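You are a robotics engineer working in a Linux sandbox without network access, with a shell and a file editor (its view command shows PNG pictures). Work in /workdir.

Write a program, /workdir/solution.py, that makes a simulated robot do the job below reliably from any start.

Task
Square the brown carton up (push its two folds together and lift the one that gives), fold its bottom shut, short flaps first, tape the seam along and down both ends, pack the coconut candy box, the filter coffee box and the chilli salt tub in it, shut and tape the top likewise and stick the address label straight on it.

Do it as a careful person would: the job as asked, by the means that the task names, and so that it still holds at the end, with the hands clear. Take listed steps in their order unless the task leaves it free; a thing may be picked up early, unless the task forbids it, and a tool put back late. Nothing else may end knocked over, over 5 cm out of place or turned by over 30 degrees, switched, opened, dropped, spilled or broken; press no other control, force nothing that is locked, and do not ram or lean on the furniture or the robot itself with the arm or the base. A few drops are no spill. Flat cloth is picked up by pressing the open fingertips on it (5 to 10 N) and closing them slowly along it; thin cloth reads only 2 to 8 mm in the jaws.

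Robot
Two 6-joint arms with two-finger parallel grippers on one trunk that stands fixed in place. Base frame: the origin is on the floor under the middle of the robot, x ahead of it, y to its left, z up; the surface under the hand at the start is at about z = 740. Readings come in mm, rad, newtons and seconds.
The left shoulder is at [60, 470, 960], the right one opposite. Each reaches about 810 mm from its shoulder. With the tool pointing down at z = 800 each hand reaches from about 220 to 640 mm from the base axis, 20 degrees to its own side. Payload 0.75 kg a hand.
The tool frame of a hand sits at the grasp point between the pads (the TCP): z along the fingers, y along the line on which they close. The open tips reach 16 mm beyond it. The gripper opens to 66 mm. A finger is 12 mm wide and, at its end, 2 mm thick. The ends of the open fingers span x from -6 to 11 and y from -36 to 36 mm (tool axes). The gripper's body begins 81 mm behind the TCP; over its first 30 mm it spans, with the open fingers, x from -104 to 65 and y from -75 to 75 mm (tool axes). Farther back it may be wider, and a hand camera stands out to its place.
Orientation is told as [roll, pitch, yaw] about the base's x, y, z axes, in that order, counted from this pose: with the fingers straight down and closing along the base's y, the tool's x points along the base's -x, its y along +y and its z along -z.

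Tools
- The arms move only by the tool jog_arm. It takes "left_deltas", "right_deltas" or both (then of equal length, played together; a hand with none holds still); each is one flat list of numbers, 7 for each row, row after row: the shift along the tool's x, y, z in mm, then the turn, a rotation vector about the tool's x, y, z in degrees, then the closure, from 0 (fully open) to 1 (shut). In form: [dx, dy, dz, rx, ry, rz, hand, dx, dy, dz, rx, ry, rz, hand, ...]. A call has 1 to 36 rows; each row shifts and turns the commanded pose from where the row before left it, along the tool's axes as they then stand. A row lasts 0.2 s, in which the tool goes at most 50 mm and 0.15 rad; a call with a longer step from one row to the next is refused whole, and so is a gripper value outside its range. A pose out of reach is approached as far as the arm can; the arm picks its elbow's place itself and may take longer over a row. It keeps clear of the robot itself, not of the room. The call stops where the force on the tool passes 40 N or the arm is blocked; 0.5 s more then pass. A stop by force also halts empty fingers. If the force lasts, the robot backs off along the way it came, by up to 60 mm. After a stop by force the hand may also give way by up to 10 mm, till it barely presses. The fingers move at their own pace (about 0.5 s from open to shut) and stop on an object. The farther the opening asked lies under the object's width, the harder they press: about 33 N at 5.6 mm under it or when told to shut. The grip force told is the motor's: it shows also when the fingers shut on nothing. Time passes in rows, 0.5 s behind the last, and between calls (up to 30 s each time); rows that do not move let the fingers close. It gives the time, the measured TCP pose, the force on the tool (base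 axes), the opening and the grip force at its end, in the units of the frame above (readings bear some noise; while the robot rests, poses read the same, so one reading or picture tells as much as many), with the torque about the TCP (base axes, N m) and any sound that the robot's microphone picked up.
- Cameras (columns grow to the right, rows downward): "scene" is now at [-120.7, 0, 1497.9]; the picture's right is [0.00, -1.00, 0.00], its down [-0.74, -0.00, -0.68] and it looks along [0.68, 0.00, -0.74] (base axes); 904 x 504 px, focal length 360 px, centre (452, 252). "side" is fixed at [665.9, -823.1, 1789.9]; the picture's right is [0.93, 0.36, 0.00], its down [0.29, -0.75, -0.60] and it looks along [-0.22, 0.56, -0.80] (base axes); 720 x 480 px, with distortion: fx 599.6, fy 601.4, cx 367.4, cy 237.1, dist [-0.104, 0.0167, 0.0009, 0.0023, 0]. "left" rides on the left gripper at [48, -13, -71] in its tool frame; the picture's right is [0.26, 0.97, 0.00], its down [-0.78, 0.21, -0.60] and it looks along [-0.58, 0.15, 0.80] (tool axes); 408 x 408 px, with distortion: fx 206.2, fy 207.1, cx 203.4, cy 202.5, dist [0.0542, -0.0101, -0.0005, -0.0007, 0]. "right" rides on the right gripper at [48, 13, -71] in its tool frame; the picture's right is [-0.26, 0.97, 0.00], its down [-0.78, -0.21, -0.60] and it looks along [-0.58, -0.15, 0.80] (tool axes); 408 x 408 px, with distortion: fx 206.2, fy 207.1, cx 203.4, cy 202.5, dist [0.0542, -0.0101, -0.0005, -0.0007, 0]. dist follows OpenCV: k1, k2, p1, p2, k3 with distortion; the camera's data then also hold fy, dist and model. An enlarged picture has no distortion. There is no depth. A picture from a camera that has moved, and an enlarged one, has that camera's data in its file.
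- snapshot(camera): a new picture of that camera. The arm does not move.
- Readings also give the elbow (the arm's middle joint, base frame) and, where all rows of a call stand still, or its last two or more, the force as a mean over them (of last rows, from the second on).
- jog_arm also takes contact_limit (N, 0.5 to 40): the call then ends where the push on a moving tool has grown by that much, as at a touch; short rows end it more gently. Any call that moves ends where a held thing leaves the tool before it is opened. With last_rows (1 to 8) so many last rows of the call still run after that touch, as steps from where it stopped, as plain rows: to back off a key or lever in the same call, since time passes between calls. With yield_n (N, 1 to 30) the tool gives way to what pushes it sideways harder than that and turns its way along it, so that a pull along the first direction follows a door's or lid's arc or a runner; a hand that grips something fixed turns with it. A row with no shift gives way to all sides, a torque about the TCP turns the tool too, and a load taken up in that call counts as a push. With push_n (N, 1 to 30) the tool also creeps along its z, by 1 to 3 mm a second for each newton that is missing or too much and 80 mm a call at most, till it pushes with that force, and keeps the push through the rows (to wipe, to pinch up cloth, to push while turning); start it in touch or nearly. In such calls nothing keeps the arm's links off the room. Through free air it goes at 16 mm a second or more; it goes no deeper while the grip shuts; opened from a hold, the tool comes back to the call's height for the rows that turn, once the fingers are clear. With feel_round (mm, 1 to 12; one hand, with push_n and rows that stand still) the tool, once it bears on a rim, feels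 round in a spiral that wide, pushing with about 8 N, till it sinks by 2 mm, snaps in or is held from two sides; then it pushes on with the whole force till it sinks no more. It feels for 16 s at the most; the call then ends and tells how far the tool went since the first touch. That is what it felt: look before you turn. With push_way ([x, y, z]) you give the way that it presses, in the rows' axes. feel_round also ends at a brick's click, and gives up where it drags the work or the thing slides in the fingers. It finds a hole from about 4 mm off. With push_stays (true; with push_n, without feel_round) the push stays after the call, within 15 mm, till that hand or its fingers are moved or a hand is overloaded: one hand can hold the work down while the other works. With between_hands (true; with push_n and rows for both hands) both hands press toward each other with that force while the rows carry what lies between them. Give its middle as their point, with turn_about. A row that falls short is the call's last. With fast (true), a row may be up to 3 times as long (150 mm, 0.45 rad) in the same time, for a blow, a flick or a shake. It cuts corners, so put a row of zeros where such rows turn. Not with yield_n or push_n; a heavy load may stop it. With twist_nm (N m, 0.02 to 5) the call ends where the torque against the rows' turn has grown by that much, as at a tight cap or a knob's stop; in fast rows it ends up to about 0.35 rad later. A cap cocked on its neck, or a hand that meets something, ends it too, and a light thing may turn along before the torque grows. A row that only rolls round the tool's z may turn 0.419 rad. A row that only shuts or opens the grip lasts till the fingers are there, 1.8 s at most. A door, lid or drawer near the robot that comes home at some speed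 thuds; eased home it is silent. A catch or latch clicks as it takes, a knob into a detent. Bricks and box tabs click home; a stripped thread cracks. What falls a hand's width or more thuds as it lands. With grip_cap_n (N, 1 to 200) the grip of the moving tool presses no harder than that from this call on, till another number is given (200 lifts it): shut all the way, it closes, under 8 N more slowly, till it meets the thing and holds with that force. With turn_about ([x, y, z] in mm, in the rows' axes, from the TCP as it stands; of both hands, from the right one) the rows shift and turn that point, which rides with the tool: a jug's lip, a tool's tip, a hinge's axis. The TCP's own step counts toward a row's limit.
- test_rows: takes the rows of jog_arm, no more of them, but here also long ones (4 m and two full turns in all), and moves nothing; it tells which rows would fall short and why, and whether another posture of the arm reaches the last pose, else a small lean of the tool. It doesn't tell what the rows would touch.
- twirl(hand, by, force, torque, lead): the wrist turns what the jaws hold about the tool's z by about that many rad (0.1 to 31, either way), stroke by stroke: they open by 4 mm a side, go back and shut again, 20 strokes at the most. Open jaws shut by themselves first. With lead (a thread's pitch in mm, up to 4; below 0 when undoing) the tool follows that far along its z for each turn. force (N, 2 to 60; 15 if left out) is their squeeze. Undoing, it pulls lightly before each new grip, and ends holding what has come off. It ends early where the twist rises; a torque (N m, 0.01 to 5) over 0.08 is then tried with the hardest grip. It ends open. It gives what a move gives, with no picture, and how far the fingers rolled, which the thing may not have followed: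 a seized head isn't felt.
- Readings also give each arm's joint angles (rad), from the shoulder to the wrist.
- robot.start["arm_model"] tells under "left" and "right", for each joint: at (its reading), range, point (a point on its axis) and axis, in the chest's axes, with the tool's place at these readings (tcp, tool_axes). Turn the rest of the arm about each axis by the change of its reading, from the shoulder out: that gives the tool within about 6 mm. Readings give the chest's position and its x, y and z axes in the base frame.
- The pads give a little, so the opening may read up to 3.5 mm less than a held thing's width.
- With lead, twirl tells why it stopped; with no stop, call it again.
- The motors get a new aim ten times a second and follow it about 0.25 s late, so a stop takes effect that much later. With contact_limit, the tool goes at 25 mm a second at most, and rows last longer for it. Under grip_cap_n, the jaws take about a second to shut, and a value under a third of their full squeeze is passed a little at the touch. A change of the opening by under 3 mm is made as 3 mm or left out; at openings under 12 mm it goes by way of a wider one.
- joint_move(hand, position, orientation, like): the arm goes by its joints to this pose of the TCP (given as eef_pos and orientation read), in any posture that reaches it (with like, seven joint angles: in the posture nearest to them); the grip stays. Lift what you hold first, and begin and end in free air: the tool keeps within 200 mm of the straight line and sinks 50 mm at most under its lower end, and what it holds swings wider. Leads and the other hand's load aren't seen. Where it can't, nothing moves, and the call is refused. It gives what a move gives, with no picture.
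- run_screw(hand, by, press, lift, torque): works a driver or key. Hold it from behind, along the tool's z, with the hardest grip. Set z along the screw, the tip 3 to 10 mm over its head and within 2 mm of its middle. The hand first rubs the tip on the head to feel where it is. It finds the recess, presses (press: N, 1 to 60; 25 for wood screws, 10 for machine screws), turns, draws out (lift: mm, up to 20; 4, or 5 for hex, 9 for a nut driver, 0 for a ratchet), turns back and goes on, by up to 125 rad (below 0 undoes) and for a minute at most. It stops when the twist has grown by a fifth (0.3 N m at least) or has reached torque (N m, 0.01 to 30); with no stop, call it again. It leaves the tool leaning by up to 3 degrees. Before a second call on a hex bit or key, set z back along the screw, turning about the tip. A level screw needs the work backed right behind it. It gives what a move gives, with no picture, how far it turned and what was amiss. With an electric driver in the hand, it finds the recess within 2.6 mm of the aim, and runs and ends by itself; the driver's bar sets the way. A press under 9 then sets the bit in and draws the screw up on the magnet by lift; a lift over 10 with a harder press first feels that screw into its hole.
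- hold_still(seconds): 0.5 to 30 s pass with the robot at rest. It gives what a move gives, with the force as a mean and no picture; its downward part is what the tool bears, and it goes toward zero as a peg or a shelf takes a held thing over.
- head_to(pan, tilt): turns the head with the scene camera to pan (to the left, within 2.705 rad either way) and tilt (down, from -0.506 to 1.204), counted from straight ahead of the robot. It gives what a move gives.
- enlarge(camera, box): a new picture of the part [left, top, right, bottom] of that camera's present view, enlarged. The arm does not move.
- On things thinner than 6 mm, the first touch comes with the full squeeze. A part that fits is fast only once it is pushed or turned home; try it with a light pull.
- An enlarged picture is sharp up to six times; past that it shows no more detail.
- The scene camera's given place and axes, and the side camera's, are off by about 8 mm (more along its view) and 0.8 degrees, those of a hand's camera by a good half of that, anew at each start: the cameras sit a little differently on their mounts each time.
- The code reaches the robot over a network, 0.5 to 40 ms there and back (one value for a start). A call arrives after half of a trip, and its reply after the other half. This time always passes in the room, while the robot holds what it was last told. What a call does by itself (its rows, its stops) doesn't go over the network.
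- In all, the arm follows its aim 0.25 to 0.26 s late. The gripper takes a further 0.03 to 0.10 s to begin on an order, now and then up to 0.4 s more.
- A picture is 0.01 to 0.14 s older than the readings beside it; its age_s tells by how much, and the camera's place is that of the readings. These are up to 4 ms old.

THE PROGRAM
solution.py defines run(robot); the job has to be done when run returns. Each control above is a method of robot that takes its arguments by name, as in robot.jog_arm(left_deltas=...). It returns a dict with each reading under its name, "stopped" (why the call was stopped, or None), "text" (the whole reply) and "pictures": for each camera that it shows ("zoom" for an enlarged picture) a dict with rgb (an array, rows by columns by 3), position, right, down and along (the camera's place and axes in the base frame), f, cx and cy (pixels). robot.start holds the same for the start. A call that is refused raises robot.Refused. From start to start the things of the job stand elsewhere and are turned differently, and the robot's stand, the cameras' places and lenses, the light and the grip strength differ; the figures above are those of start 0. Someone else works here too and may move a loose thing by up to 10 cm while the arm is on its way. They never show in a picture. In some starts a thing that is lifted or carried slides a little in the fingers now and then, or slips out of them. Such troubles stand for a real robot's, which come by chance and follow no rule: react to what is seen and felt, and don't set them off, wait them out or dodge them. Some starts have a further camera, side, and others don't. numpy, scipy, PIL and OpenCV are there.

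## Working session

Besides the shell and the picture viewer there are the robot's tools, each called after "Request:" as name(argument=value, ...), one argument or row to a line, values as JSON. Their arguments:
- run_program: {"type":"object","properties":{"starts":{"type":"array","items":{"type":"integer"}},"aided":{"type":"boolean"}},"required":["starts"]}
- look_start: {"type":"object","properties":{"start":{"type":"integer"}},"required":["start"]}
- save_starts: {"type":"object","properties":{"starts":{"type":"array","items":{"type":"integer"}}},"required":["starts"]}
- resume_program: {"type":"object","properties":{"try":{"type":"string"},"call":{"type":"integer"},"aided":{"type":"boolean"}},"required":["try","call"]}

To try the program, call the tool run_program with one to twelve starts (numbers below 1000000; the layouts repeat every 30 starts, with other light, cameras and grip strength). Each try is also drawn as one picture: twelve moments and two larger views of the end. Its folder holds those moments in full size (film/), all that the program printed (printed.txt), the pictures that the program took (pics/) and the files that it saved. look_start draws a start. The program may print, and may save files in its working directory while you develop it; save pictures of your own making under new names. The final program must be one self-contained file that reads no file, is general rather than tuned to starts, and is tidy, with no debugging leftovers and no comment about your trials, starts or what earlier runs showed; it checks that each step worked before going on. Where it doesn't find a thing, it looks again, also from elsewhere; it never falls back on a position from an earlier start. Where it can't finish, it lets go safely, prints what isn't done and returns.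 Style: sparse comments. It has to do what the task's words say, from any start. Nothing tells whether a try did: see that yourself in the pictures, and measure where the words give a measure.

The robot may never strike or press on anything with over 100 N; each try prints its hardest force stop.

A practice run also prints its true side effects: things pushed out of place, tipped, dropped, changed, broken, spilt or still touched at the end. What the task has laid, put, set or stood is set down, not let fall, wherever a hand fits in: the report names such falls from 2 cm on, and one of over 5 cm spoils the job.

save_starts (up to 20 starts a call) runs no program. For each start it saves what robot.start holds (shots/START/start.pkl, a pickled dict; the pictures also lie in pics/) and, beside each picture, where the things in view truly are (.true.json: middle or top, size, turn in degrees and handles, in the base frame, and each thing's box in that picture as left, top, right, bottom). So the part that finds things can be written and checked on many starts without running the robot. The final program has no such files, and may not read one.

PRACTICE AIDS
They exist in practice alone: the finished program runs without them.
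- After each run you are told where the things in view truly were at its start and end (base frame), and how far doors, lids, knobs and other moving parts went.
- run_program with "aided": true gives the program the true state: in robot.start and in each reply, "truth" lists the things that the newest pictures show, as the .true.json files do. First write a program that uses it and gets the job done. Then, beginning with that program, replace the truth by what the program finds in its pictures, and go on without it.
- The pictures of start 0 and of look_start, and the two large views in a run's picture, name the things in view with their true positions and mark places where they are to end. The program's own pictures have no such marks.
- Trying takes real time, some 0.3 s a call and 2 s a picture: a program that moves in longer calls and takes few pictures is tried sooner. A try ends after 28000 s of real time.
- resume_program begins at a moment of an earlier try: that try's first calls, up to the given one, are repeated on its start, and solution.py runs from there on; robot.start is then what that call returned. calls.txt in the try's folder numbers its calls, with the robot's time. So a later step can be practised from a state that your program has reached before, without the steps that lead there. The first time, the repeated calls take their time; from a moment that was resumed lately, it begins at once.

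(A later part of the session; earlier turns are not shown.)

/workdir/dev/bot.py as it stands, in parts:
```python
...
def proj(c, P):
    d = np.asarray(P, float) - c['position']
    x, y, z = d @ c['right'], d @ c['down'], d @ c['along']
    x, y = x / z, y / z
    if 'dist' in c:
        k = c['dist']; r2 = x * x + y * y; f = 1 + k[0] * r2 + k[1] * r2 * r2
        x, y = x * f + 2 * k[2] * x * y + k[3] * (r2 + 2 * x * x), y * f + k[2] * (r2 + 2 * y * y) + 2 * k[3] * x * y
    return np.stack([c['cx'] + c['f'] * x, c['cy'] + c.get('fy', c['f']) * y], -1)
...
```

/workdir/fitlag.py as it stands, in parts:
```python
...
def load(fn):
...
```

```bash
cd /workdir; cat dev/kin.py; cat dev/bot.py
```

```text
import math
import numpy as np
import cv2
from scipy.spatial.transform import Rotation as Rot
np.set_printoptions(precision=2, suppress=True, linewidth=200)
R0 = np.diag([-1., 1., -1.])
X, Y, Z = np.eye(3)
D = math.pi / 180
def V(*a): return np.array(a, float)
def unit(v):
    v = np.asarray(v, float); return v / np.linalg.norm(v)
def rv(v): return cv2.Rodrigues(np.asarray(v, float).reshape(3, 1))[0]
def rlog(R): return Rot.from_matrix(R).as_rotvec()
def Rx(a): return rv(X * a)
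def Ry(a): return rv(Y * a)
def Rz(a): return rv(Z * a)
def from_rpy(o): return Rot.from_euler('xyz', o).as_matrix() @ R0
def to_rpy(R): return Rot.from_matrix(R @ R0).as_euler('xyz')
def frame(z, y=None, x=None):
    z = unit(z)
    if y is not None:
        x = unit(np.cross(y, z))
    else:
        x = unit(x - z * np.dot(x, z))
    return np.column_stack([x, np.cross(z, x), z])
SH = {'left': V(60, 470, 960), 'right': V(60, -470, 960)}
SG = {'left': V(-1, 1, 1, -1, 1, -1), 'right': np.ones(6)}
LO = V(-3.054, -1.815, 0.035, -3.054, -1.832, -3.054)
HI = V(3.054, 1.221, 3.106, 3.054, 2.199, 3.054)
UP = V(59.55, 0, 300); LU = np.linalg.norm(UP); AU = math.atan2(UP[0], UP[2])
def fk(side, g, full=False):
    R = Rz(g[0]) @ Ry(g[1]); e = SH[side] + R @ UP
    R = R @ Ry(g[2]); w = e + R[:, 2] * 300
    R = R @ Rz(g[3]) @ Ry(g[4]) @ Rz(g[5]); p = w + R[:, 2] * 200
    return (p, R, e, w) if full else (p, R)
def ik(side, p, R):
    """both wrist branches; empty if out of reach"""
    w = p - R[:, 2] * 200 - SH[side]
    r, d = math.hypot(w[0], w[1]), np.linalg.norm(w)
    c = (d * d - LU * LU - 9e4) / (600 * LU)
    if abs(c) > 1: return []
    b = math.acos(c)
    g1 = math.atan2(w[1], w[0])
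    g2 = math.atan2(r, w[2]) - math.atan2(300 * math.sin(b), LU + 300 * c) - AU
    g3 = b + AU
    M = (Rz(g1) @ Ry(g2 + g3)).T @ R
    g5 = math.acos(max(-1, min(1, M[2, 2])))
    out = []
    for s in (1, -1):
        out.append(V(g1, g2, g3, math.atan2(s * M[1, 2], s * M[0, 2]), s * g5, math.atan2(s * M[2, 1], -s * M[2, 0])))
    return out
def ik_near(side, p, R, g):
    s = ik(side, p, R)
    return min(s, key=lambda q: np.abs(q - g).sum()) if s else None
def jac(side, g, at=None):
    p, R, e, w = fk(side, g, True)
    at = p if at is None else at
    A = Rz(g[0]); B = A @ Ry(g[1] + g[2]); C = B @ Rz(g[3])
    ax = [Z, A[:, 1], A[:, 1], B[:, 2], C[:, 1], R[:, 2]]
    pt = [SH[side], SH[side], e, w, w, w]
    return np.array([np.r_[np.cross(a, at - o) / 1000, a] for a, o in zip(ax, pt)]).T
def between(a, b, v=40, wv=.14):
    w = rlog(a[1].T @ b[1])
    n = max(1, math.ceil(max(np.linalg.norm(b[0] - a[0]) / v, np.linalg.norm(w) / wv)))
    return [(a[0] + (b[0] - a[0]) * k / n, a[1] @ rv(w * k / n)) for k in range(1, n + 1)]
def wrap(a): return (a + math.pi) % (2 * math.pi) - math.pi
def follow(side, g, poses):
    """joints along straight moves through the poses; the least room to a limit (rad) and the last joints"""
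    room = 9; cur = fk(side, g)
    for w in poses:
        for p, R in between(cur, w, 20, .07):
            s = [g + wrap(q - g) for q in ik(side, p, R)]
            if not s: return -9, g
            q = min(s, key=lambda q: np.abs(q - g).sum())
            room = min(room, (q - LO).min(), (HI - q).min(), q[2] - .4, 1 - np.abs(q - g).max()); g = q
        cur = w
    return room, g
def branch(side, poses):
    """the posture at the first pose from which the rest has most room"""
    out = [(follow(side, q, poses)[0], q) for q in ik(side, *poses[0][:2])]
    return max(out, key=lambda o: o[0]) if out else (-9, None)
def lag(side, q, s):
    """how far the soft joints stay behind their aim; s: the way each last moved"""
    p, R, e, w = fk(side, q, True)
    Jw, Jt = -jac(side, q, w)[2], -jac(side, q, w + R[:, 2] * 100)[2]
    t1 = .6 * (e - SH[side]) @ Rz(q[0])[:, 0] / 1000 + .5 * Jw[1] + Jt[1]
    t2 = .3 * Jw[2] + Jt[2]
    return (V(0, 21.4 * t1, 28.6 * t2, 83.7 * Jt[3], 39.3 * Jt[4], 0) - s * V(4.7, .8 + 14.3 * abs(t1), 8.3, 3.7, 2.3, 6.1)) / 1000
import json, time, pickle, glob
from PIL import Image
class Bot:
    def __init__(s, robot):
        s.r = robot; s.n = 0; s.T = {}; s.done = []
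        s.p, s.R, s.F, s.g, s.w, s.tq = {}, {}, {}, {}, {}, {}
        s.take(robot.start)
        s.cp = dict(s.p); s.cR = dict(s.R)
        s.grip = {h: (0. if s.w[h] > 60 else 1.) for h in SH}
        s.cams = {c: {k: (v if k != 'rgb' else np.zeros(v.shape[:2] + (0,))) for k, v in p.items()} for c, p in robot.start.get('pictures', {}).items()}
        s.raw = {h: (s.p[h] + Z * 9, R0.copy()) for h in SH}; s.way = {h: np.zeros(6) for h in SH}; s.q = dict(s.g)
        if s.t > 0:
            s.raw = None; s.restore()
            if s.raw is None: s.raw = {h: (s.cp[h], s.cR[h]) for h in SH}
    def key(s): return (round(s.t, 1), tuple(s.p['left']), tuple(s.p['right']))
    def dump(s):
        with open('state.pkl', 'ab') as f: pickle.dump((s.key(), {k: v for k, v in s.__dict__.items() if k not in ('r', 'last')}), f)
    def restore(s):
        me = s.key()
        for fn in sorted(glob.glob('../*/state.pkl'), reverse=True):
            hit = None
            with open(fn, 'rb') as f:
                while True:
                    try: k, d = pickle.load(f)
                    except EOFError: break
                    if abs(k[0] - me[0]) < .25 and np.abs(V(*k[1], *k[2]) - V(*me[1], *me[2])).max() < .7: hit = d
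            if hit:
                s.__dict__.update(hit); print('restored', fn, s.n, s.done); return
        print('NOT RESTORED'); raise SystemExit
    def stages(s, *fs):
        for f in fs:
            if f.__name__ in s.done: continue
            f(s); s.done.append(f.__name__); s.call('hold_still', seconds=.5); s.dump()
            print('MARK', f.__name__, 'call', s.n, 't', s.t)
    def take(s, r):
        s.last = r
        if r.get('truth'):
            for t in r['truth']: s.T[t['name'].replace('brown carton ', '')] = t
        if 'left_eef_pos' not in r: return r
        s.t = r['time']
        for h in SH:
            s.p[h] = V(*r[h + '_eef_pos']); s.R[h] = from_rpy(r[h + '_orientation'])
            s.F[h] = V(*r[h + '_wrist_force']); s.w[h] = r[h + '_grip_width']; s.tq[h] = V(*r[h + '_torque'])
            s.g[h] = np.delete(V(*r[h + '_joint angles']), 2) * SG[h]
        return r
    def call(s, name, **k):
        s.n += 1
        return s.take(getattr(s.r, name)(**k))
    def sync(s, h):
        s.cp[h] = s.p[h].copy(); s.cR[h] = s.R[h].copy(); s.raw[h] = (s.cp[h], s.cR[h]); s.q[h] = s.g[h].copy()
    def aim(s, h, p, R):
        q = ik_near(h, p, R, s.q[h])
        if q is None: print('UNREACHABLE', h, p.round()); return p, R
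        if ((q < LO) | (q > HI)).any() or np.abs(q - s.q[h]).max() > 1: print('LIMIT', h, q, s.q[h])
        s.way[h] = np.clip(s.way[h] + (q - s.q[h]) / .01, -1, 1); s.q[h] = q
        return fk(h, q - lag(h, q, s.way[h]))
    def show(s, tag='', hands=('left', 'right')):
        print(f'#{s.n} t={s.t:.1f} {tag}', 'STOP ' + str(s.last.get('stopped')) if s.last.get('stopped') else '')
        for h in hands:
            print('   ', h[0], 'p', s.p[h].round(1), 'p-c', (s.p[h] - s.cp[h]).round(1), 'dR', (rlog(s.R[h] @ s.cR[h].T) / D).round(1), 'F', s.F[h].round(1), 'w', s.w[h], 'g', s.g[h])
    def move(s, left=None, right=None, v=34, wv=0.12, hold=0, **kw):
        """each: list of (p, R, grip); None keeps"""
        ways = {h: w for h, w in (('left', left), ('right', right)) if w is not None}
        for h in ways:
            if isinstance(ways[h], tuple): ways[h] = [ways[h]]
        cur = {h: (s.cp[h], s.cR[h], s.grip[h]) for h in ways}
        pts = {h: [] for h in ways}
        for i in range(len(next(iter(ways.values())))):
            nx = {}
            for h in ways:
                w = tuple(ways[h][i]) + (None,) * 3
                nx[h] = tuple(cur[h][k] if w[k] is None else w[k] for k in range(3))
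            n = max(1, max(math.ceil(max(np.linalg.norm(nx[h][0] - cur[h][0]) / v, np.linalg.norm(rlog(cur[h][1].T @ nx[h][1])) / wv) - 1e-6) for h in ways))
            for h in ways:
                a, b = cur[h], nx[h]; w = rlog(a[1].T @ b[1])
                for k in range(1, n + 1):
                    pts[h].append((a[0] + (b[0] - a[0]) * k / n, a[1] @ rv(w * k / n), b[2]))
            cur = nx
        for h in ways: pts[h] += [pts[h][-1]] * hold
        N = len(next(iter(pts.values())))
        for i in range(0, N, 36):
            arg = {}
            for h in ways:
                rows = []
                for p, R, g in pts[h][i:i + 36]:
                    s.cp[h], s.cR[h], s.grip[h] = p, R, g
                    p, R = s.aim(h, p, R); p0, R_0 = s.raw[h]
                    d, w = R_0.T @ (p - p0), rlog(R_0.T @ R)
                    d, w = d / max(1, np.linalg.norm(d) / 49.5), w / max(1, np.linalg.norm(w) / .148)
                    rows += list(d) + list(w / D) + [g]
                    s.raw[h] = (p0 + R_0 @ d, R_0 @ rv(w))
                arg[h + '_deltas'] = [float(x) for x in rows]
            r = s.call('jog_arm', **arg, **kw)
            if r['stopped']:
                print('STOPPED', s.n, r['stopped'])
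                for h in ways: s.sync(h)
                s.dump()
                return r
            s.dump()
        return r
    def jmove(s, h, p, R, like=None):
        k = {}
        if like is not None: k['like'] = [float(x) for x in np.insert(like * SG[h], 2, 0)]
        r = s.call('joint_move', hand=h, position=[float(x) for x in p], orientation=[float(x) for x in to_rpy(R)], **k)
        s.cp[h], s.cR[h] = V(*p), R; s.raw[h] = (V(*p), R); s.way[h] = np.clip((s.g[h] - s.q[h]) / .01, -1, 1); s.q[h] = ik_near(h, V(*p), R, s.g[h]); s.dump()
        return r
    def snap(s, cam='scene'):
        r = s.call('snapshot', camera=cam); return r['pictures'][cam]
    def zoom(s, cam, P, size, name=None):
        c = s.cams[cam]
        u = proj(c, P); d = np.dot(P - c['position'], c['along']); h = c['f'] * size / d / 2
        H, W = c['rgb'].shape[:2]
        a = h * W / H
        box = [max(0, u[0] - a), max(0, u[1] - h), min(W, u[0] + a), min(H, u[1] + h)]
        r = s.call('enlarge', camera=cam, box=[int(x) for x in box])
        z = r['pictures']['zoom']
        if name: Image.fromarray(z['rgb']).save(f'{name}.png')
        return z
    def cams_init(s): pass
    def angles(s):
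        print('   ang', ' '.join(f"{''.join(w[0] for w in k.split())}={t['now']:.0f}" for k, t in sorted(s.T.items()) if 'now' in t), '| C', s.T['brown carton']['centre'] if 'brown carton' in s.T else None, {k: s.T['brown carton'][k] for k in ('yaw', 'tilt')} if 'brown carton' in s.T else None)
def proj(c, P):
    d = np.asarray(P, float) - c['position']
    x, y, z = d @ c['right'], d @ c['down'], d @ c['along']
    x, y = x / z, y / z
    if 'dist' in c:
        k = c['dist']; r2 = x * x + y * y; f = 1 + k[0] * r2 + k[1] * r2 * r2
        x, y = x * f + 2 * k[2] * x * y + k[3] * (r2 + 2 * x * x), y * f + k[2] * (r2 + 2 * y * y) + 2 * k[3] * x * y
    return np.stack([c['cx'] + c['f'] * x, c['cy'] + c.get('fy', c['f']) * y], -1)
from scipy.optimize import least_squares
def gun_true(b):
    g=b.T['red tape gun']; C=V(*g['centre']); H=V(*g['handles'][0])
    h='right'; best=None
    R1=getattr(b,'gunrel',None)
    R1=Rz(g['yaw']*D) if R1 is None else b.R[h]@R1
    def res(w):
        R=rv(w)@R1; hx=math.hypot(R[0,0],R[1,0])
        return np.r_[(R@V(-93.2,-17,0)-(H-C))/.5,(math.acos(np.clip(R[2,2],-1,1))/D-g['tilt'])/.4,hx*((math.atan2(R[1,0],R[0,0])/D-g['yaw']+180)%360-180)/.4,w/.3]
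    r=least_squares(res,np.ones(3)*.01); R=rv(r.x)@R1
    b.gunrel=b.R[h].T@R
    return C,R
def gun_show(b,tag=''):
    b.snap(); C,R=gun_true(b); Rt=b.R['right']; P=C+R@V(140,-50,0)
    al=frame(X,y=Y)
    print(f'#{b.n} {tag} roller',P.round(1),'intool',(Rt.T@(P-b.p['right'])).round(1),'rel',(rlog(Rt.T@R@al)/D).round(1),'F',b.F['right'].round(1),'tq',b.tq['right'],'w',b.w['right'])
    return P,R
def tip(P,R): return (V(*P)-R[:,2]*16-R[:,0]*3,R,1)
def get_gun(b):
    b.move(right=(V(360,-480,950),R0,0))
    b.snap(); b.snap('right'); G=b.T['red tape gun']; Rg=Rz(G['yaw']*D); C=V(*G['centre'])
    P=C+Rg@V(-85,-17,0); R=Rg@Ry(-15*D)@R0
    b.move(right=(P+Z*100,R,0.2)); b.move(right=(P,R,0.2),v=20)
    b.move(right=(b.cp['right']+P-b.p['right'],R,0.2))
    b.move(right=(None,None,1),hold=4); gun_show(b)
    N=C+Rg@V(150,-17,-29)
    b.move(right=[(N+Rg@Ry(a*D)@V(-235,0,29),Rg@Ry(-inc*D)@R0) for a,inc in ((20,15),(40,10),(55,0),(70,0))],v=15,wv=.08)
    b.move(right=(b.cp['right']+Z*60-X*50,),v=15); P,R=gun_show(b)
    for i in range(2):
        d=b.R['right'].T@R[:,0]; a=math.atan2(-d[0],d[2])
        b.move(right=(None,Rg@R0@Ry(-a if i==0 else -a-a0)),wv=.06,hold=2); a0=a; P,R=gun_show(b)
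    b.move(right=(None,Rg@R0),wv=.06); return gun_show(b)

KJ=V(80,250,220,50,60,22)
TIP=V(3,0,16)
def at(P,R,grip=1,off=TIP): return (V(*P)-R@off,R,grip)
def loaded(b,h,w,F,off=TIP):
    p,R=w[:2]; q=ik_near(h,p,R,b.g[h])
    q=q+jac(h,q,p+R@off).T@np.r_[F,0,0,0]/KJ
    return fk(h,q)+(w[2],)
def look(b,name=None,P=None,size=420,cams=('scene','side')):
    for c in cams:
        if c in b.cams:
            if name: b.zoom(c,P,size,name+c[1])
            else: b.snap(c)
    b.angles()
def tipof(b,h,off=TIP): return b.p[h]+b.R[h]@off
def Rt(a,face,i):
    z=a*math.sin(i*D)-Z*math.cos(i*D); n=np.cross(Z,a)
    return frame(z,x={'+':a,'-':-a,'y':-n*np.sign(n[0])}[face])
HOME = V(0, -.1, 1.8)
def park(b, h, q=None):
    """arm up on its own side, wrist joints as in q"""
    if np.abs(b.g[h][:3] - HOME).max() > .1:
        g = np.r_[HOME, b.g[h][3:]]; b.jmove(h, *fk(h, g), like=g)
    if q is not None:
        g = np.r_[HOME, q[3:]]; b.jmove(h, *fk(h, g), like=g)
def enter(b, h, poses):
    """bring the hand to the first pose, in a posture that can follow the rest"""
    if follow(h, b.g[h], poses)[0] > .12: return b.move(**{h: poses[0]})
    room, q = branch(h, poses)
    if room < .05: print('TIGHT', h, room)
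    park(b, h, q); b.jmove(h, *poses[0][:2], like=q)
    b.move(**{h: poses[0]})
def settle(b, ws, n=2, lim=25):
    """go to the poses and take out what the arms lag behind"""
    b.move(**ws)
    for _ in range(n):
        b.move(**{h: (b.cp[h] + np.clip(w[0] - b.p[h], -lim, lim) * .8, rv(rlog(w[1] @ b.R[h].T) * .7) @ b.cR[h]) for h, w in ws.items()})
    return {h: b.cp[h] - w[0] for h, w in ws.items()}
def shifted(ws, d): return {h: (w[0] + d[h],) + tuple(w[1:]) for h, w in ws.items()}
```

```bash
cd /workdir; for f in s1 s2 s3 s4 e9 e11; do echo "#### $f"; cat dev/$f.py; done; cat mk.sh lay.py mont.py
```

```text
#### s1
def crack(b):
    b.snap();C=b.T['brown carton']; a=Rz(C['yaw']*D)@X; O=V(*C['centre'][:2],740)
    Lp=O-a*113; Rp=O+a*274; RL=Rt(a,'y',24); RR=Rt(-a,'-',28)
    b.move(left=at(Lp-a*18+Z*50,RL),right=at(Rp+a*18+Z*50,RR))
    b.move(left=at(Lp-a*18-Z*10,RL),right=at(Rp+a*18-Z*4,RR),v=15)
    Lp[2]=tipof(b,'left')[2]; Rp[2]=tipof(b,'right')[2]
    b.move(left=at(Lp+a*8-Z*6,RL),right=at(Rp-a*8-Z*3,RR),v=10)
    B=Rp-a*164
    def pose(f,th,i,r=164):
        P=B+r*(a*math.cos(th*D)+Z*math.sin(th*D))
        return loaded(b,'left',at(Lp-Z*4,RL),a*f),loaded(b,'right',at(P,Rt(-a,'-',i)),unit(Lp-P)*f)
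    def go(ws,**k):
        ws=[pose(*w) for w in ws]; b.move(left=[w[0] for w in ws],right=[w[1] for w in ws],**k)
    go([(10,0,28),(10,12,28)],v=10)
    for k in range(4):
        go([(16+2*k,12,i) for i in (np.linspace(30,4,16)[::1-2*(k%2)])],wv=.05); b.snap('left')
        if b.T['left wall']['now']>8: break
    print('sweeps',k+1)
    go([(12,25,15),(8,40,15),(6,55,15),(5,66,15)],v=15); b.snap(); b.angles()
    go([(5,55,15),(4,40,15),(3,28,15),(0,24,15,185)],v=15)
    b.move(right=(b.cp['right']+a*20+Z*30,)); b.snap(); b.angles()
    b.sq=(Lp,Rp,a,RL); b.Fmin=0
#### s2
def notch(B,a,th,i,dr=0,w=40):
    n=np.cross(Z,a)
    R=frame(-a*math.cos(i*D)-Z*math.sin(i*D),x=-n); t=max(th,i)*D
    s2=w*math.cos(i*D)/math.sin(t); e=a*math.cos(th*D)+Z*math.sin(th*D)
    off=V(3,-w/2,16)+R.T@(a*math.cos(t)+Z*math.sin(t))*s2
    return at(B+e*(163+dr)+Z*3,R,1-w/66,off),off,e
def square(b):
    Lp,Rp,a,RL=b.sq; zl=Lp[2]
    C0=V(*b.T['brown carton']['centre'][:2],0); y0=b.T['brown carton']['yaw']; C1=V(370,-240,0); y1=-90
    th0=b.T['left wall']['now']
    def geo(u):
        a=Rz((y0+(y1-y0)*u)*D)@X; C=C0+(C1-C0)*u; return a,C+a*110+Z*747,C-a*113+Z*zl
    a,B,Lp=geo(0); p,off,e=notch(B,a,th0,62)
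    b.move(left=at(Lp-a*5-Z*3,RL),right=(p[0]+a*30+Z*15,)+p[1:]); b.move(right=p,v=15)
    L=[];R=[]
    for th,u,lean,h in ((40,0,24,-3),(55,0,24,-2),(65,.1,28,6),(70,.5,36,10),(75,1,42,12),(87,1,46,14),(98,1,50,16)):
        a,B,Lp=geo(u); p,off,e=notch(B,a,th,55,2 if th<90 else -2); t=-a*math.sin(th*D)+Z*math.cos(th*D)
        L.append(loaded(b,'left',at(Lp+Z*h+a*h/math.tan(th*D)*(h>0),Rt(a,'y',lean)),a*4)); R.append(loaded(b,'right',p,t*3,off))
    b.move(left=L,right=R,v=15); b.snap('scene'); print('F',b.F['left'].round(),b.F['right'].round()); b.angles()
    p,off,e=notch(B,a,104,58,-6)
    b.move(right=loaded(b,'right',p,-a*3,off),left=at(Lp-a*25+Z*25,Rt(a,'y',50)),v=10)
    b.move(left=at(Lp-a*130+Z*140,Rt(a,'y',50)))
    R=[]
    for th in np.linspace(104,138,5)[1:]:
        p,off,e=notch(B,a,th,58+(th-104)*.5,-5); R.append(loaded(b,'right',p,-a*2,off))
    b.move(right=R,v=15); b.call('hold_still',seconds=8); b.snap('scene'); print('  top','F',b.F['right'].round()); b.angles()
    b.move(right=[notch(B,a,th,58,dr)[0] for th,dr in ((122,5),(110,10),(95,20),(85,35),(75,70))],v=15)
    b.snap('scene'); b.angles()
def ends(P,Rc,gap,inc,spin,w=62):
    """both hands on the end walls; Rc turns the pair; inc: lean of the tools; spin: where they lean to, about the long axis"""
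    out={}
    for h,s in (('left',1),('right',-1)):
        R=Rc@Ry(spin*D)@frame(V(0,-s*math.cos(inc*D),-math.sin(inc*D)),x=-Z)
        out[h]=at(P+Rc@Y*s*gap,R,1-w/66)
    return out
def both(b,ws,**k): return b.move(left=[w['left'] for w in ws],right=[w['right'] for w in ws],**k)
def stand(b):
    C=b.T['brown carton']; th=b.T['left wall']['now']; Rc=Rz((C['yaw']+90)*D)
    P=V(*C['centre'][:2],855)-Rc@Y*110*math.cos(th*D)
    P1=V(360,-170,740+131); d={h:0*Z for h in SH}
    def way(u,gap=112,up=0,f=0):
        Rk=Rz((C['yaw']+90)*D*(1-u))
        w=shifted(ends(P+(P1+X*30-P)*V(u,u,0)+Z*(up+(871-855)*u),Rk@Ry(90*u*D),gap,5,-90),d)
        return {h:loaded(b,h,w[h],Rk@Y*f*s) for h,s in (('left',-1),('right',1))} if f else w
    w0=[way(0,170,90),way(0,150),way(0,130)]
    ups=[(0,60)]+[(u,95) for u in np.linspace(0,1,7)[1:]]
    b.move(right=(b.cp['right']+Z*40,))
    for h in SH: enter(b,h,[w[h] for w in w0+[way(u,up=up) for u,up in ups]])
    both(b,w0[1:2]); d=settle(b,w0[2],1); d={h:d[h]*V(0,0,1) for h in d}
    both(b,[way(0,114)],v=10)
    both(b,[way(0,f=16)],v=10,hold=1); b.snap(); b.angles(); b.show()
    both(b,[way(u,up=up,f=16) for u,up in ups[:4]],v=20,wv=.1); b.snap(); b.angles(); b.show()
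    for u,up in ups[4:]: both(b,[way(u,up=up,f=16)],v=20,wv=.1); look(b,'s1%d'%(u*6),P1+Z*60,cams=('scene',)); b.show()
    both(b,[way(1,f=16,up=-12)],v=10,hold=1); b.snap(); b.angles(); b.show()
    both(b,[way(1,125,up=-12)],v=10); both(b,[way(1,170,40)]); look(b,'s2',P1)
#### s3
def box(b):
    T=b.T; C=T['brown carton']; yaw=(C['yaw']+90)*D
    P=(V(*T['left wall']['centre'])+V(*T['right wall']['centre']))/2
    return P,Rz(yaw)
def lags(b): return ' '.join(f"{h[0]} {(b.p[h]-b.cp[h]).round()} F {b.F[h].round()}" for h in SH)
def shorts(b):
    b.snap(); P,Rc=box(b); P=P+Z*47
    def way(ang,r,inc):
        out={}
        for h,s in (('left',1),('right',-1)):
            o=Rc@Y*s; e=Z*math.cos(ang*D)-o*math.sin(ang*D); nrm=o*math.cos(ang*D)+Z*math.sin(ang*D)
            out[h]=at(P+o*110+e*r+nrm*3,frame(-o*math.cos(inc*D)-Z*math.sin(inc*D),x=-Z),.06)
        return out
    W=lambda a: way(a,62 if a<50 else 50,20+max(0,a-20)*.25)
    w0=[way(-40,80,20),way(-15,65,20)]; ws=[W(a) for a in (0,20,40,60,80,98)]
    for h in SH: enter(b,h,[w[h] for w in w0+ws])
    both(b,w0[1:]); print(lags(b))
    for a in (0,8,16,25,40,60,80,95):
        both(b,[W(a)],v=12); b.snap(); print(a,lags(b),end=''); b.angles()
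        if a>20 and b.T['left bottom flap']['now']<5: return
    for T in (.5,5,30):
        both(b,ws[3:],v=12); b.snap(); b.angles(); b.call('hold_still',seconds=T)
        both(b,ws[::-1][:5],v=20); b.snap(); print('held',T,end=''); b.angles()
def aimed(az,inc,x=-Z): return frame(V(math.cos(az*D)*math.cos(inc*D),math.sin(az*D)*math.cos(inc*D),-math.sin(inc*D)),x=x)
def longs(b):
    P,Rc=box(b); P=P+Z*51
    def way(ang,r,inc):
        out={}
        for h,s in (('left',-1),('right',1)):
            o=Rc@X*s; e=Z*math.cos(ang*D)-o*math.sin(ang*D); nrm=o*math.cos(ang*D)+Z*math.sin(ang*D)
            out[h]=at(P+o*80+e*r+nrm*3-Rc@Y*s*10,Rc@aimed(-50 if s<0 else 120,inc),1)
        return out
    W=lambda a: way(a,62 if a<50 else 55,25+max(0,a-20)*.2)
    w0=[way(-45,90,25),way(-20,65,25)]; ws=[W(a) for a in (0,20,40,60,80,95)]
    b.move(right=(b.cp['right']-Y*200+Z*30,))
    for h in SH: enter(b,h,[shifted(w0[0],{h:Z*60 for h in SH})[h]]+[w[h] for w in w0+ws])
    both(b,w0); print(lags(b))
    for a in (10,30,50,70):
        both(b,[W(a)],v=12); b.snap(); print(a,lags(b),end=''); b.angles()
    look(b,'l1',P); b.call('hold_still',seconds=5)
    both(b,ws[::-1][:5],v=20); look(b,'l2',P)
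def pinch_way(P,Rc,s,flip=1):
    o=Rc@Y*s; H=P+Z*47+o*111
    def w(lean,down,gap,inw):
        R=frame(-o*math.sin(lean*D)-Z*math.cos(lean*D),x=-Rc@X*flip)
        return at(H-o*inw-Z*down,R,1-gap/66)
    return [w(5,-95,66,25),w(5,-45,66,25),w(5,0,66,22),w(15,20,66,20),w(20,32,60,16)],w
def crease(b):
    b.move(left=(b.cp['left']+Y*70+Z*60,),right=(b.cp['right']-Y*40+Z*90,)); park(b,'left')
    for s,n in ((-1,'right'),(1,'left')):
        b.snap(); P,Rc=box(b); ws,w=pinch_way(P,Rc,s,-1)
        enter(b,'right',ws); b.move(right=ws[1:3],v=15); b.snap(); b.angles()
        b.move(right=ws[3:],v=10); b.snap(); print(lags(b),end=''); b.angles()
        for gap in (40,20,0):
            b.move(right=w(20,32,gap,12),hold=3); b.snap(); print(gap,b.w['right'],lags(b),end=''); b.angles()
        look(b,'p'+n,P+Z*80); b.call('hold_still',seconds=4)
        b.move(right=w(20,32,66,16),hold=2); b.move(right=ws[::-1][1:],v=20); b.snap(); b.angles()
#### s4
def gun(b):
    b.move(right=(b.cp['right']+Z*60,),left=(b.cp['left']+Z*40+Y*80,))
    G=b.T['red tape gun']; Rg=Rz(G['yaw']*D)
    w=(V(360,-480,950),R0,0); q=[q for q in ik('right',*w[:2]) if q[4]>0][0]
    park(b,'right',q); b.jmove('right',*w[:2],like=q)
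    P,R=get_gun(b); b.roll=b.R['right'].T@(P-b.p['right'])
    b.move(right=(b.cp['right']+Z*70,))
def holdpose(b,y,z,inc=30):
    P,Rc=box(b); return at(P+Rc@Y*y+Z*(54+z),Rc@aimed(-90,inc),0)
def holdf(b):
    b.snap(); ws=[holdpose(b,75,z) for z in (80,40,0)]
    enter(b,'left',ws); b.move(left=ws[1],v=15); b.move(left=loaded(b,'left',ws[2],-Z*14),v=10,hold=2); b.snap(); print(lags(b),end=''); b.angles()
def gpose(b,P,psi,Rc=np.eye(3)):
    R=Rc@Rx(psi*D)@R0
    return at(P,R,1,b.roll)
def names(b): print([ (k,{j:t[j] for j in t if j not in ('box','name')}) for k,t in b.T.items() if 'tape' in k and 'gun' not in k])
def tape1(b):
    b.snap(); P,Rc=box(b); top=P+Z*(54+12.5)
    ws=[gpose(b,top+Rc@V(0,y,z),40,Rc) for y,z in ((-150,90),(0,90),(0,25))]
    print(follow('right',b.g['right'],ws))
    b.move(right=ws,wv=.08); Pr,R=gun_show(b,'over'); b.roll=b.R['right'].T@(Pr-b.p['right']); print(top)
    def go(y,z,F,psi=40,tag=None):
        b.move(right=loaded(b,'right',gpose(b,top+Rc@V(0,y,z),psi,Rc),F,b.roll),v=12,wv=.06,hold=1); gun_show(b,f'{y} {z} {psi}'); b.angles(); names(b)
        if tag: look(b,tag,top-Y*40,300)
    go(0,0,-Z*8,tag='t0'); go(-40,0,-Z*8); go(-90,0,-Z*8,tag='t1')
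def tgo(b,y,z,F,psi=40,tag=None,x=0,v=12):
    P,Rc=b.bx; top=P+Z*(54+12.5)
    r=b.move(right=loaded(b,'right',gpose(b,top+Rc@V(x,y,z),psi,Rc),F,b.roll),v=v,wv=.06,hold=1)
    b.snap(); C,R=gun_true(b); Pr=C+R@V(140,-50,0); P2,R2=box(b)
    print(f'#{b.n} want {y} {z} {psi} got',(R2.T@(Pr-P2-Z*66.5)).round(1),'psi %.0f'%(math.atan2(R[1,0],-R[2,0])/D),'F',b.F['right'].round(),'box',P2.round(),b.T['back bottom flap']['now'],b.T['front bottom flap']['now'],[l for l in r['text'].split('\n') if 'sound' in l.lower() or 'heard' in l.lower()])
    if tag:
        for c in ('scene','side'): b.zoom(c,top-Y*40,300,tag+c[1])
def tape2(b):
    b.bx=box(b); b.roll=V(9,-47,243)
    tgo(b,-113,0,-Z*6,50); tgo(b,-122,-4,V(0,3,-4),55); tgo(b,-126,-14,Y*3,60,'u0'); tgo(b,-126,-40,Y*3,60); tgo(b,-126,-68,Y*3,60,'u1')
    tgo(b,-126,-68,Y*3,45); tgo(b,-126,-68,Y*3,35); tgo(b,-128,-68,Y*3,25,'u2'); tgo(b,-170,-68,0*Y,25,'u3')
    b.move(left=holdpose(b,75,60),v=15); b.move(left=holdpose(b,200,60)); tgo(b,-200,50,0*Y,25,'u4',v=30)
def tape3(b):
    b.bx=box(b); b.roll=V(9,-47,243)
    tgo(b,-110,0,-Z*4,50,x=8); tgo(b,-140,-2,0*Z,55,x=8); tgo(b,-142,-62,0*Y,60,x=8); tgo(b,-135,-62,0*Y,60,'u0',x=8); tgo(b,-126,-62,Y*2,60,x=8); tgo(b,-126,-62,Y*5,60,'u1',x=8)
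    tgo(b,-135,-62,0*Y,45,x=8); tgo(b,-135,-62,0*Y,35,x=8); tgo(b,-140,-62,0*Y,25,'u2',x=8); tgo(b,-180,-62,0*Y,25,x=8); tgo(b,-260,-42,0*Y,25,'u3',x=8)
    b.move(left=holdpose(b,75,60),v=15); b.move(left=holdpose(b,200,60)); tgo(b,-200,50,0*Y,40,v=30);  tgo(b,20,30,0*Y,40,v=30,x=-10)
    tgo(b,20,0,-Z*3,40,'u4',x=-10); tgo(b,90,0,-Z*3,40,'u5',x=-10); tgo(b,90,40,0*Z,40,'u6',x=-10);
def heard(r): return [l[7:] for l in r['text'].split('\n') if 'heard' in l.lower()]
def rtrue(b):
    b.snap(); C,R=gun_true(b); P2,R2=box(b); return R2.T@(C+R@V(140,-50,0)-P2-Z*66.5),R
def tsv(b,x,y,z,psi=40,n=2,mask=(1,1,1),F=None,tag=None,v=15,lean=6):
    P,Rc=b.bx; top=P+Z*66.5; w=V(x,y,z); H=[]
    for i in range(n):
        R=Rc@Rx(psi*D)@Ry(-lean*D)@R0
        g=(top+Rc@(w+b.cor)-R@b.roll,R,1)
        if F is not None: g=loaded(b,'right',g,F,b.roll)
        H+=heard(b.move(right=g,v=v,wv=.08,hold=1)); p,Rg=rtrue(b)
        if i<n-1: b.cor=b.cor+(w-p)*V(*mask)*.9
    print(f'#{b.n}',w,psi,'got',p.round(1),'psi %.0f'%(math.atan2(Rg[1,0],-Rg[2,0])/D),'ax',(Rc.T@Rg[:,2]/D).round()[1:],'F',b.F['right'].round(),H,'' if abs(box(b)[0]-P).max()<2 else box(b)[0])
    if tag:
        for c in tag[2:]: b.zoom({'c':'scene','i':'side'}[c],top-Y*40,300,tag[:2]+c)
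def tape4(b):
    b.bx=box(b); b.roll=V(9,-47,243); b.cor=V(0,0,0); P,Rc=b.bx
    b.move(right=gpose(b,P+V(0,-150,160),40))
    for k,(x,y) in enumerate(((30,25),(-25,-5),(20,-35),(-16,-65))):
        tsv(b,x,y,12,n=3); tsv(b,x,y,0,n=1,F=-Z*6,tag=f'a{k}c'); tsv(b,x,y,22,n=1)
    tsv(b,0,-100,12,n=3)
    for z in (7,4,2,0): tsv(b,0,-100,z)
    tsv(b,0,-100,20,n=1,tag='b0c'); tsv(b,0,-145,10,50,n=1); tsv(b,0,-140,-45,50,n=3)
    for y in (-132,-129,-126,-123): tsv(b,0,y,-45,50,mask=(1,1,1) if y<-124 else (1,0,1))
    for z in (-55,-65,-75,-85): tsv(b,0,-121,z,50,mask=(1,0,1))
    tsv(b,0,-150,-60,50,n=1); tsv(b,0,-160,60,30,n=1); tsv(b,150,-100,100,10,n=1,tag='b1ci',v=30)
def tape5(b):
    b.bx=box(b); b.roll=V(9,-47,243); b.cor=V(0,0,0); P,Rc=b.bx
    b.move(right=gpose(b,P+V(0,-150,160),40))
    tsv(b,0,20,12,n=2); tsv(b,0,20,0,n=1,F=-Z*6); tsv(b,0,-105,0,55,n=1,F=-Z*6); tsv(b,0,-150,5,65,n=1); tsv(b,0,-142,-35,65,n=3)
    tsv(b,0,-126,-35,65,n=1,F=Y*3); tsv(b,0,-126,-35,65,n=1,F=Y*5); tsv(b,0,-126,-15,65,n=1,F=Y*5)
    for z in (-35,-55,-65,-75,-85): tsv(b,0,-126,z,65,n=1,F=Y*5)
    tsv(b,0,-150,-60,50,n=1); tsv(b,0,-240,0,30,n=1); tsv(b,50,-100,100,20,n=1,tag='b1ci',v=30)
def tape6(b):
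    P,Rc=b.bx
    w=lambda z: at(P+Rc@V(-58,10,54+z),Rc@aimed(-48,35),1)
    b.move(left=holdpose(b,75,40),v=15); b.move(left=[w(40),w(10)]); b.move(left=loaded(b,'left',w(0),-Z*12),v=10); print(lags(b))
    tsv(b,0,60,40,25,n=1,lean=15,v=30);  tsv(b,0,150,20,25,n=1,lean=20,v=30); tsv(b,0,145,-65,12,n=3,lean=20,tag='c0ci')
    tsv(b,0,126,-65,12,n=1,F=-Y*3,lean=20); tsv(b,0,126,-65,12,n=1,F=-Y*5,lean=20,tag='c1ci')
    for z,psi in ((-45,12),(-25,14),(-10,18),(0,22)): tsv(b,0,126,z,psi,n=1,F=-Y*5,lean=20)
    tsv(b,0,100,0,30,n=1,F=-Z*6,lean=10); tsv(b,0,0,0,40,n=1,F=-Z*6); tsv(b,0,-150,60,40,n=1)
    b.move(left=[w(40),shifted({0:w(120)},{0:Y*200})[0]]); tsv(b,0,-200,60,40,n=1,tag='c2ci')

def tape7(b):
    b.bx=box(b); b.roll=V(9,-47,243); b.cor=V(0,0,0); P,Rc=b.bx
    b.move(left=loaded(b,'left',holdpose(b,75,0),-Z*22),v=10)
    tsv(b,0,-110,0,50,n=1,F=-Z*5); tsv(b,0,-150,5,65,n=1); tsv(b,0,-142,-35,65,n=3)
    for psi in (65,80,95,110):
        tsv(b,0,-142,-35,psi,n=2)
        for f in (5,10): tsv(b,0,-126,-35,psi,n=1,F=Y*f,mask=(1,0,1))
        tsv(b,0,-126,-55,psi,n=1,F=Y*10)
    tsv(b,0,-150,-60,80,n=1); tsv(b,0,-240,0,30,n=1); tsv(b,30,-180,80,30,n=1,tag='b1i',v=30)
def tape8(b):
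    b.bx=box(b); b.roll=V(9,-47,243); b.cor=V(0,0,0); P,Rc=b.bx
    w=lambda z: at(P+Rc@V(-50,10,54+z),Rc@aimed(-45,35),1)
    tsv(b,0,-90,30,40,n=1)
    b.move(left=holdpose(b,75,40),v=15); b.move(left=[w(40),w(10)]); b.move(left=loaded(b,'left',w(0),-Z*20),v=10); print(lags(b))
    tsv(b,10,40,25,40,n=1,v=30); tsv(b,10,150,15,35,n=1,v=30); tsv(b,5,150,-30,20,n=1); tsv(b,0,145,-60,12,n=3)
    b.move(left=loaded(b,'left',w(0),-Z*20+Y*5),v=10)
    for f in (4,6,8,10,12): tsv(b,0,126,-60,12,n=1,F=-Y*f)
    for z,psi in ((-45,12),(-25,16),(-10,20),(5,25)): tsv(b,0,126,z,psi,n=1,F=-Y*10)
    tsv(b,0,100,0,35,n=1,F=-Z*6); tsv(b,0,0,0,40,n=1,F=-Z*6); tsv(b,0,-150,60,40,n=1)
    b.move(left=[w(40),at(P+V(-20,300,60),aimed(-90,20),0)]); b.snap('left')
#### e9
def lab(b,tag=None,P=None):
    b.snap(); t=b.T['address label']; print('#',b.n,'label',t['centre'],t['yaw'],t['tilt'],t['size'],'tip',tipof(b,'left').round(),'w',b.w['left'],'F',b.F['left'].round(),[l for l in b.last['text'].split('\n') if 'heard' in l])
    if tag:
        for c in 'ci': b.zoom({'c':'scene','i':'side'}[c],tipof(b,'left')+X*20,220,tag+c)
def run(robot):
    b=Bot(robot); b.snap(); t=b.T['address label']; L=V(*t['centre']); Rl=Rz((t['yaw']+90)*D)
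    b.move(right=(V(400,-400,1000),R0,0))
    def w(x,z,g,inc=22,P=L,R=Rl): return at(P+R@V(x,0,z),R@frame(V(math.cos(inc*D),0,-math.sin(inc*D)),y=Z),g,V(3,0,16))
    ws=[w(-100,80,.6),w(-80,0,.6),w(-42,-6,.6)]
    enter(b,'left',ws); b.move(left=ws[1]); lab(b,'a'); b.move(left=ws[2],v=10); lab(b); b.snap('left')
    b.move(left=w(-42,-6,1),hold=3); lab(b,'b'); b.move(left=w(-45,30,1),v=10); lab(b,'c'); b.move(left=w(-60,80,1,10),v=20); lab(b,'d')
    P=V(450,-150,753); R=Rz(-60*D)
    b.move(left=w(-42,100,1,25,P,R)); lab(b); b.move(left=w(-42,50,1,25,P,R),v=15); lab(b,'e')
    for z in (35,20,8): b.move(left=w(-42,z,1,25,P,R),v=10); lab(b)
    lab(b,'f'); b.move(left=w(-42,10,.85,25,P,R),hold=3); lab(b,'g'); b.move(left=w(-80,15,.85,25,P,R),v=10); lab(b,'h'); b.move(left=w(-120,90,.85,25,P,R),v=10); lab(b,'j')
#### e11
def run(robot):
    b=Bot(robot); rng=np.random.default_rng(int(b.p['left'][0]*10)); out=[]
    park(b,'left'); park(b,'right')
    def keep(c,name,box=None):
        Image.fromarray(c['rgb']).save(name+'.png'); d={k:v for k,v in c.items() if k!='rgb'}; d['name']=name; return d
    ref=[]
    for c in ('scene','side'):
        if c in b.cams:
            for k,P in enumerate((V(420,200,760),V(420,-120,760),V(450,-500,760))):
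                ref.append((c,keep(b.zoom(c,P,420),f'ref_{c}{k}')))
    T=dict(b.T)
    for h in SH:
        n=0
        while n<22:
            P=V(rng.uniform(300,470),rng.uniform(-200,330) if h=='left' else rng.uniform(-520,-30),rng.uniform(860,960))
            inc=rng.uniform(5,90); d=P-SH[h]; az=math.degrees(math.atan2(d[1],d[0]))+rng.uniform(-50,50)
            R=aimed(az,inc)@Rz(rng.uniform(-100,100)*D); w=at(P,R,0)
            pts=w[0]+np.array([(0,75,-75),(0,-75,-75),(-110,0,-96),(-110,0,-138),(65,0,-72),(0,36,16),(0,-36,16)])@R.T
            if pts[:,2].min()<860 or pts[:,0].max()>520: continue
            s=[q for q in ik(h,*w[:2]) if (q>LO+.2).all() and (q<HI-.2).all() and q[2]>.6 and abs(q[3])<2]
            if not s: continue
            view=unit(P-b.cams['scene']['position'])
            if view@R[:,2]>.72 or abs(view@R[:,1])>.8: continue
            try: b.jmove(h,*w[:2],like=s[0])
            except robot.Refused as e: print('refused',str(e)[:80]); continue
            rec=dict(h=h,g=b.g[h].copy(),p=b.p[h].copy(),R=b.R[h].copy(),w=b.w[h],way=b.way[h].copy(),pics={})
            for c in ('scene','side'):
                if c in b.cams: rec['pics'][c]=keep(b.zoom(c,tipof(b,h),170),f'{h}{n}{c}')
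            out.append(rec); n+=1
        park(b,h)
    pickle.dump((out,ref,T,b.cams,robot.start['arm_model']),open('cal.pkl','wb'))
#!/bin/bash
cat dev/kin.py dev/bot.py "$@" > solution.py
python3 -c "import ast;ast.parse(open('solution.py').read())"
import pickle, json, numpy as np, cv2, glob
def truth(s):
    T={}
    for f in glob.glob(f'shots/{s}/pics/000_*.true.json'):
        for x in json.load(open(f))['things']: T[x['name']]=x
    if 'brown carton' not in T:
        T['brown carton']=dict(centre=None)
    return T
if __name__=='__main__':
    W,H=300,150; im=np.full((H*6,W*5,3),255,np.uint8); names=set()
    for s in range(30):
        T=truth(s); names|=set(T); ox,oy=(s%5)*W,(s//5)*H
        P=lambda p:(int(ox+(450-p[1])/4),int(oy+(740-p[0])/4))
        def rect(c,yaw,x0,x1,y0,y1,col):
            a=np.radians(yaw); R=np.array([[np.cos(a),-np.sin(a)],[np.sin(a),np.cos(a)]])
            cv2.polylines(im,[np.array([P(np.array(c[:2])+R@q) for q in ((x0,y0),(x1,y0),(x1,y1),(x0,y1))])],True,col,1)
        for n,col in (('coconut candy box',(0,150,0)),('filter coffee box',(0,0,200)),('chilli salt tub',(0,140,255)),('address label',(0,0,0))):
            if n in T: t=T[n]; rect(t['centre'],t['yaw'],-t['size'][0]/2,t['size'][0]/2,-t['size'][1]/2,t['size'][1]/2,col)
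        t=T['brown carton']
        if t['centre']: rect(t['centre'],t['yaw'],-110,270,-131,131,(30,80,140))
        else: print(s,[(k,v.get('centre'),v.get('pivot')) for k,v in T.items() if 'wall' in k])
        if 'red tape gun' in T:
            t=T['red tape gun']; rect(t['centre'],t['yaw'],-153,-23,-28,-6,(0,0,255)); rect(t['centre'],t['yaw'],-20,153,-62,62,(0,0,255))
        cv2.rectangle(im,(ox,oy),(ox+W,oy+H),(200,200,200)); cv2.putText(im,str(s),(ox+3,oy+14),0,.5,(0,0,0))
        for y in (0,-200,-400): cv2.drawMarker(im,P((400,y)),(255,0,0),cv2.MARKER_CROSS,5)
    cv2.imwrite('v/a.png',im); print(names)
import sys
from PIL import Image, ImageDraw
# mont.py out cols width files...
out,cols,w=sys.argv[1],int(sys.argv[2]),int(sys.argv[3]); fs=sys.argv[4:]
ims=[Image.open(f).convert('RGB') for f in fs]
ims=[i.resize((w,int(i.height*w/i.width)),Image.LANCZOS) for i in ims]
rows=[ims[i:i+cols] for i in range(0,len(ims),cols)]
W=Image.new('RGB',(cols*w,sum(max(i.height for i in r) for r in rows)))
y=0;k=0
for r in rows:
    for j,i in enumerate(r):
        W.paste(i,(j*w,y)); ImageDraw.Draw(W).text((j*w+3,y+2),fs[k].split('/')[-1][:-4],fill=(255,255,0)); k+=1
    y+=max(i.height for i in r)
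W.save(out)
```

```bash
cd /workdir; ls runs/049_start16 | head -80; python3 -c "
import pickle
out,ref,T,cams,am=pickle.load(open('runs/049_start16/cal.pkl','rb'))
print(len(out)); print(out[0]); print(ref[0]); print(T.keys()); print(cams['scene']); print(am)
"
```

```text
cal.pkl
calls.txt
film
film.png
left0scene.png
left0side.png
left10scene.png
left10side.png
left11scene.png
left11side.png
left12scene.png
left12side.png
left13scene.png
left13side.png
left14scene.png
left14side.png
left15scene.png
left15side.png
left16scene.png
left16side.png
left17scene.png
left17side.png
left18scene.png
left18side.png
left19scene.png
left19side.png
left1scene.png
left1side.png
left20scene.png
left20side.png
left21scene.png
left21side.png
left2scene.png
left2side.png
left3scene.png
left3side.png
left4scene.png
left4side.png
left5scene.png
left5side.png
left6scene.png
left6side.png
left7scene.png
left7side.png
left8scene.png
left8side.png
left9scene.png
left9side.png
pics
printed.txt
ref_scene0.png
ref_scene1.png
ref_scene2.png
ref_side0.png
ref_side1.png
ref_side2.png
right0scene.png
right0side.png
right10scene.png
right10side.png
right11scene.png
right11side.png
right12scene.png
right12side.png
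right13scene.png
right13side.png
right14scene.png
right14side.png
right15scene.png
right15side.png
right16scene.png
right16side.png
right17scene.png
right17side.png
right18scene.png
right18side.png
right19scene.png
right19side.png
right1scene.png
right1side.png
44
{'h': 'left', 'g': array([-0.597,  0.033,  2.719, -0.045, -0.836, -1.079]), 'p': array([370.8, 267. , 912.7]), 'R': array([[-0.60370495, -0.01298608,  0.79710206],
       [-0.67215918,  0.54591153, -0.5001826 ],
       [-0.4286518 , -0.83774218, -0.33829821]]), 'w': 65.9, 'way': array([-1.,  1.,  1., -1., -1., -1.]), 'pics': {'scene': {'position': array([-115.1,    3.9, 1507.5]), 'right': array([ 0.0425, -0.9991,  0.    ]), 'down': array([-0.6591, -0.028 , -0.7515]), 'along': array([ 0.7508,  0.0319, -0.6597]), 'f': 2288.2, 'cx': 1136.5, 'cy': -88.5, 'age_s': 0.05, 'name': 'left0scene'}, 'side': {'position': array([ 278.5, -707.9, 1470. ]), 'right': array([ 0.9357, -0.3528,  0.    ]), 'down': array([-0.2571, -0.682 , -0.6847]), 'along': array([ 0.2415,  0.6407, -0.7288]), 'f': 2820.3, 'cx': 1020.0, 'cy': 1045.8, 'age_s': 0.104, 'name': 'left0side'}}}
('scene', {'position': array([-115.1,    3.9, 1507.5]), 'right': array([ 0.0424, -0.9991,  0.    ]), 'down': array([-0.6591, -0.028 , -0.7515]), 'along': array([ 0.7508,  0.0319, -0.6597]), 'f': 1078.5, 'cx': 660.7, 'cy': 9.6, 'age_s': 0.049, 'name': 'ref_scene0'})
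dict_keys(['brown carton', 'coconut candy box', 'inside', 'filter coffee box', 'chilli salt tub', 'address label', 'left bottom flap', 'front bottom flap', 'left wall', 'back bottom flap', 'left top flap', 'back wall', 'right bottom flap', 'front top flap', 'label feeder', 'right wall', 'back top flap', 'red tape gun', 'right top flap'])
{'position': array([-115.1,    3.9, 1507.5]), 'right': array([ 0.0428, -0.9991,  0.    ]), 'down': array([-0.6591, -0.0283, -0.7515]), 'along': array([ 0.7508,  0.0322, -0.6597]), 'f': 336.0, 'cx': 452.0, 'cy': 252.0, 'age_s': 0.044, 'rgb': array([], shape=(504, 904, 0), dtype=float64)}
{'left': {'at': [0.89029, 0.22078, 0.0, 1.44042, 0.0007, 1.5036, 0.8868], 'range': [[-3.05433, 3.05433], [-1.81514, 1.22173], [0.0, 0.0], [0.03491, 3.10669], [-3.05433, 3.05433], [-1.8326, 2.19911], [-3.05433, 3.05433]], 'point': [[60.0, 470.0, -48.0], [60.0, 470.0, 0.0], [60.0, 470.0, 0.0], [137.9, 373.8, 279.7], [263.2, 218.9, 261.6], [325.9, 141.5, 252.6], [324.3, 143.4, 147.8]], 'axis': [[0.0, 0.0, -1.0], [0.7773, 0.6292, 0.0], [0.0, 0.0, 0.0], [0.7773, 0.6292, 0.0], [-0.6266, 0.7741, 0.0904], [0.7772, 0.6292, -0.0007], [0.0151, -0.0177, 0.9997]], 'slides': [False, False, False, False, False, False, False], 'tcp': [322.9, 145.1, 52.9], 'tool_axes': [[-0.9999, 0.0025, 0.0144], [0.0027, 0.9998, 0.0176], [-0.0143, 0.0177, -0.9997]]}, 'right': {'at': [0.92066, 0.35151, 0.0, 1.21335, 0.00279, 1.59994, 0.91385], 'range': [[-3.05433, 3.05433], [-1.81514, 1.22173], [0.0, 0.0], [0.03491, 3.10669], [-3.05433, 3.05433], [-1.8326, 2.19911], [-3.05433, 3.05433]], 'point': [[60.0, -470.0, -48.1], [60.0, -470.0, 0.0], [60.0, -470.0, 0.0], [156.4, -343.3, 261.2], [277.4, -184.1, 262.3], [338.0, -104.5, 262.9], [336.3, -106.2, 158.2]], 'axis': [[0.0, 0.0, 1.0], [-0.796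, 0.6053, 0.0], [0.0, 0.0, 0.0], [-0.796, 0.6053, 0.0], [0.6053, 0.796, 0.0059], [-0.796, 0.6053, 0.0027], [-0.0162, -0.0168, -0.9997]], 'slides': [False, False, False, False, False, False, False], 'tcp': [334.8, -107.8, 63.2], 'tool_axes': [[-0.9999, -0.0058, 0.0155], [-0.0061, 0.9998, -0.0167], [-0.0154, -0.0168, -0.9997]]}}
```

```bash
cd /workdir; cat > t2.py <<'E'
import pickle,sys
exec(open('dev/kin.py').read()); exec(open('dev/bot.py').read())
s=sys.argv[1]; d=f'runs/049_start{s}/'
out,ref,T,cams,am=pickle.load(open(d+'cal.pkl','rb'))
ims=[]
for r in out[0:6]+out[22:28]:
    c=r['pics']['scene']; im=cv2.imread(d+c['name']+'.png')
    for sg in (1,-1):
        pts=np.array([(-2,sg*33,16),(9,sg*33,16),(14,sg*37,-4),(-8,sg*37,-4)])@r['R'].T+r['p']
        cv2.polylines(im,[proj(c,pts).astype(np.int32)],True,(0,255,0),1)
    H,W=im.shape[:2]; ims.append(im[:,W//2-H//2:W//2+H//2]); print(im.shape,end='')
ims=[cv2.resize(i,(370,370),interpolation=cv2.INTER_AREA) for i in ims]
cv2.imwrite('v/a.png',np.vstack([np.hstack(ims[i:i+4]) for i in (0,4,8)]))
E
python3 t2.py 16
```

```text
(504, 904, 3)(504, 904, 3)(504, 904, 3)(504, 904, 3)(504, 904, 3)(504, 904, 3)(504, 904, 3)(504, 904, 3)(504, 904, 3)(504, 904, 3)(504, 904, 3)(504, 904, 3)
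```

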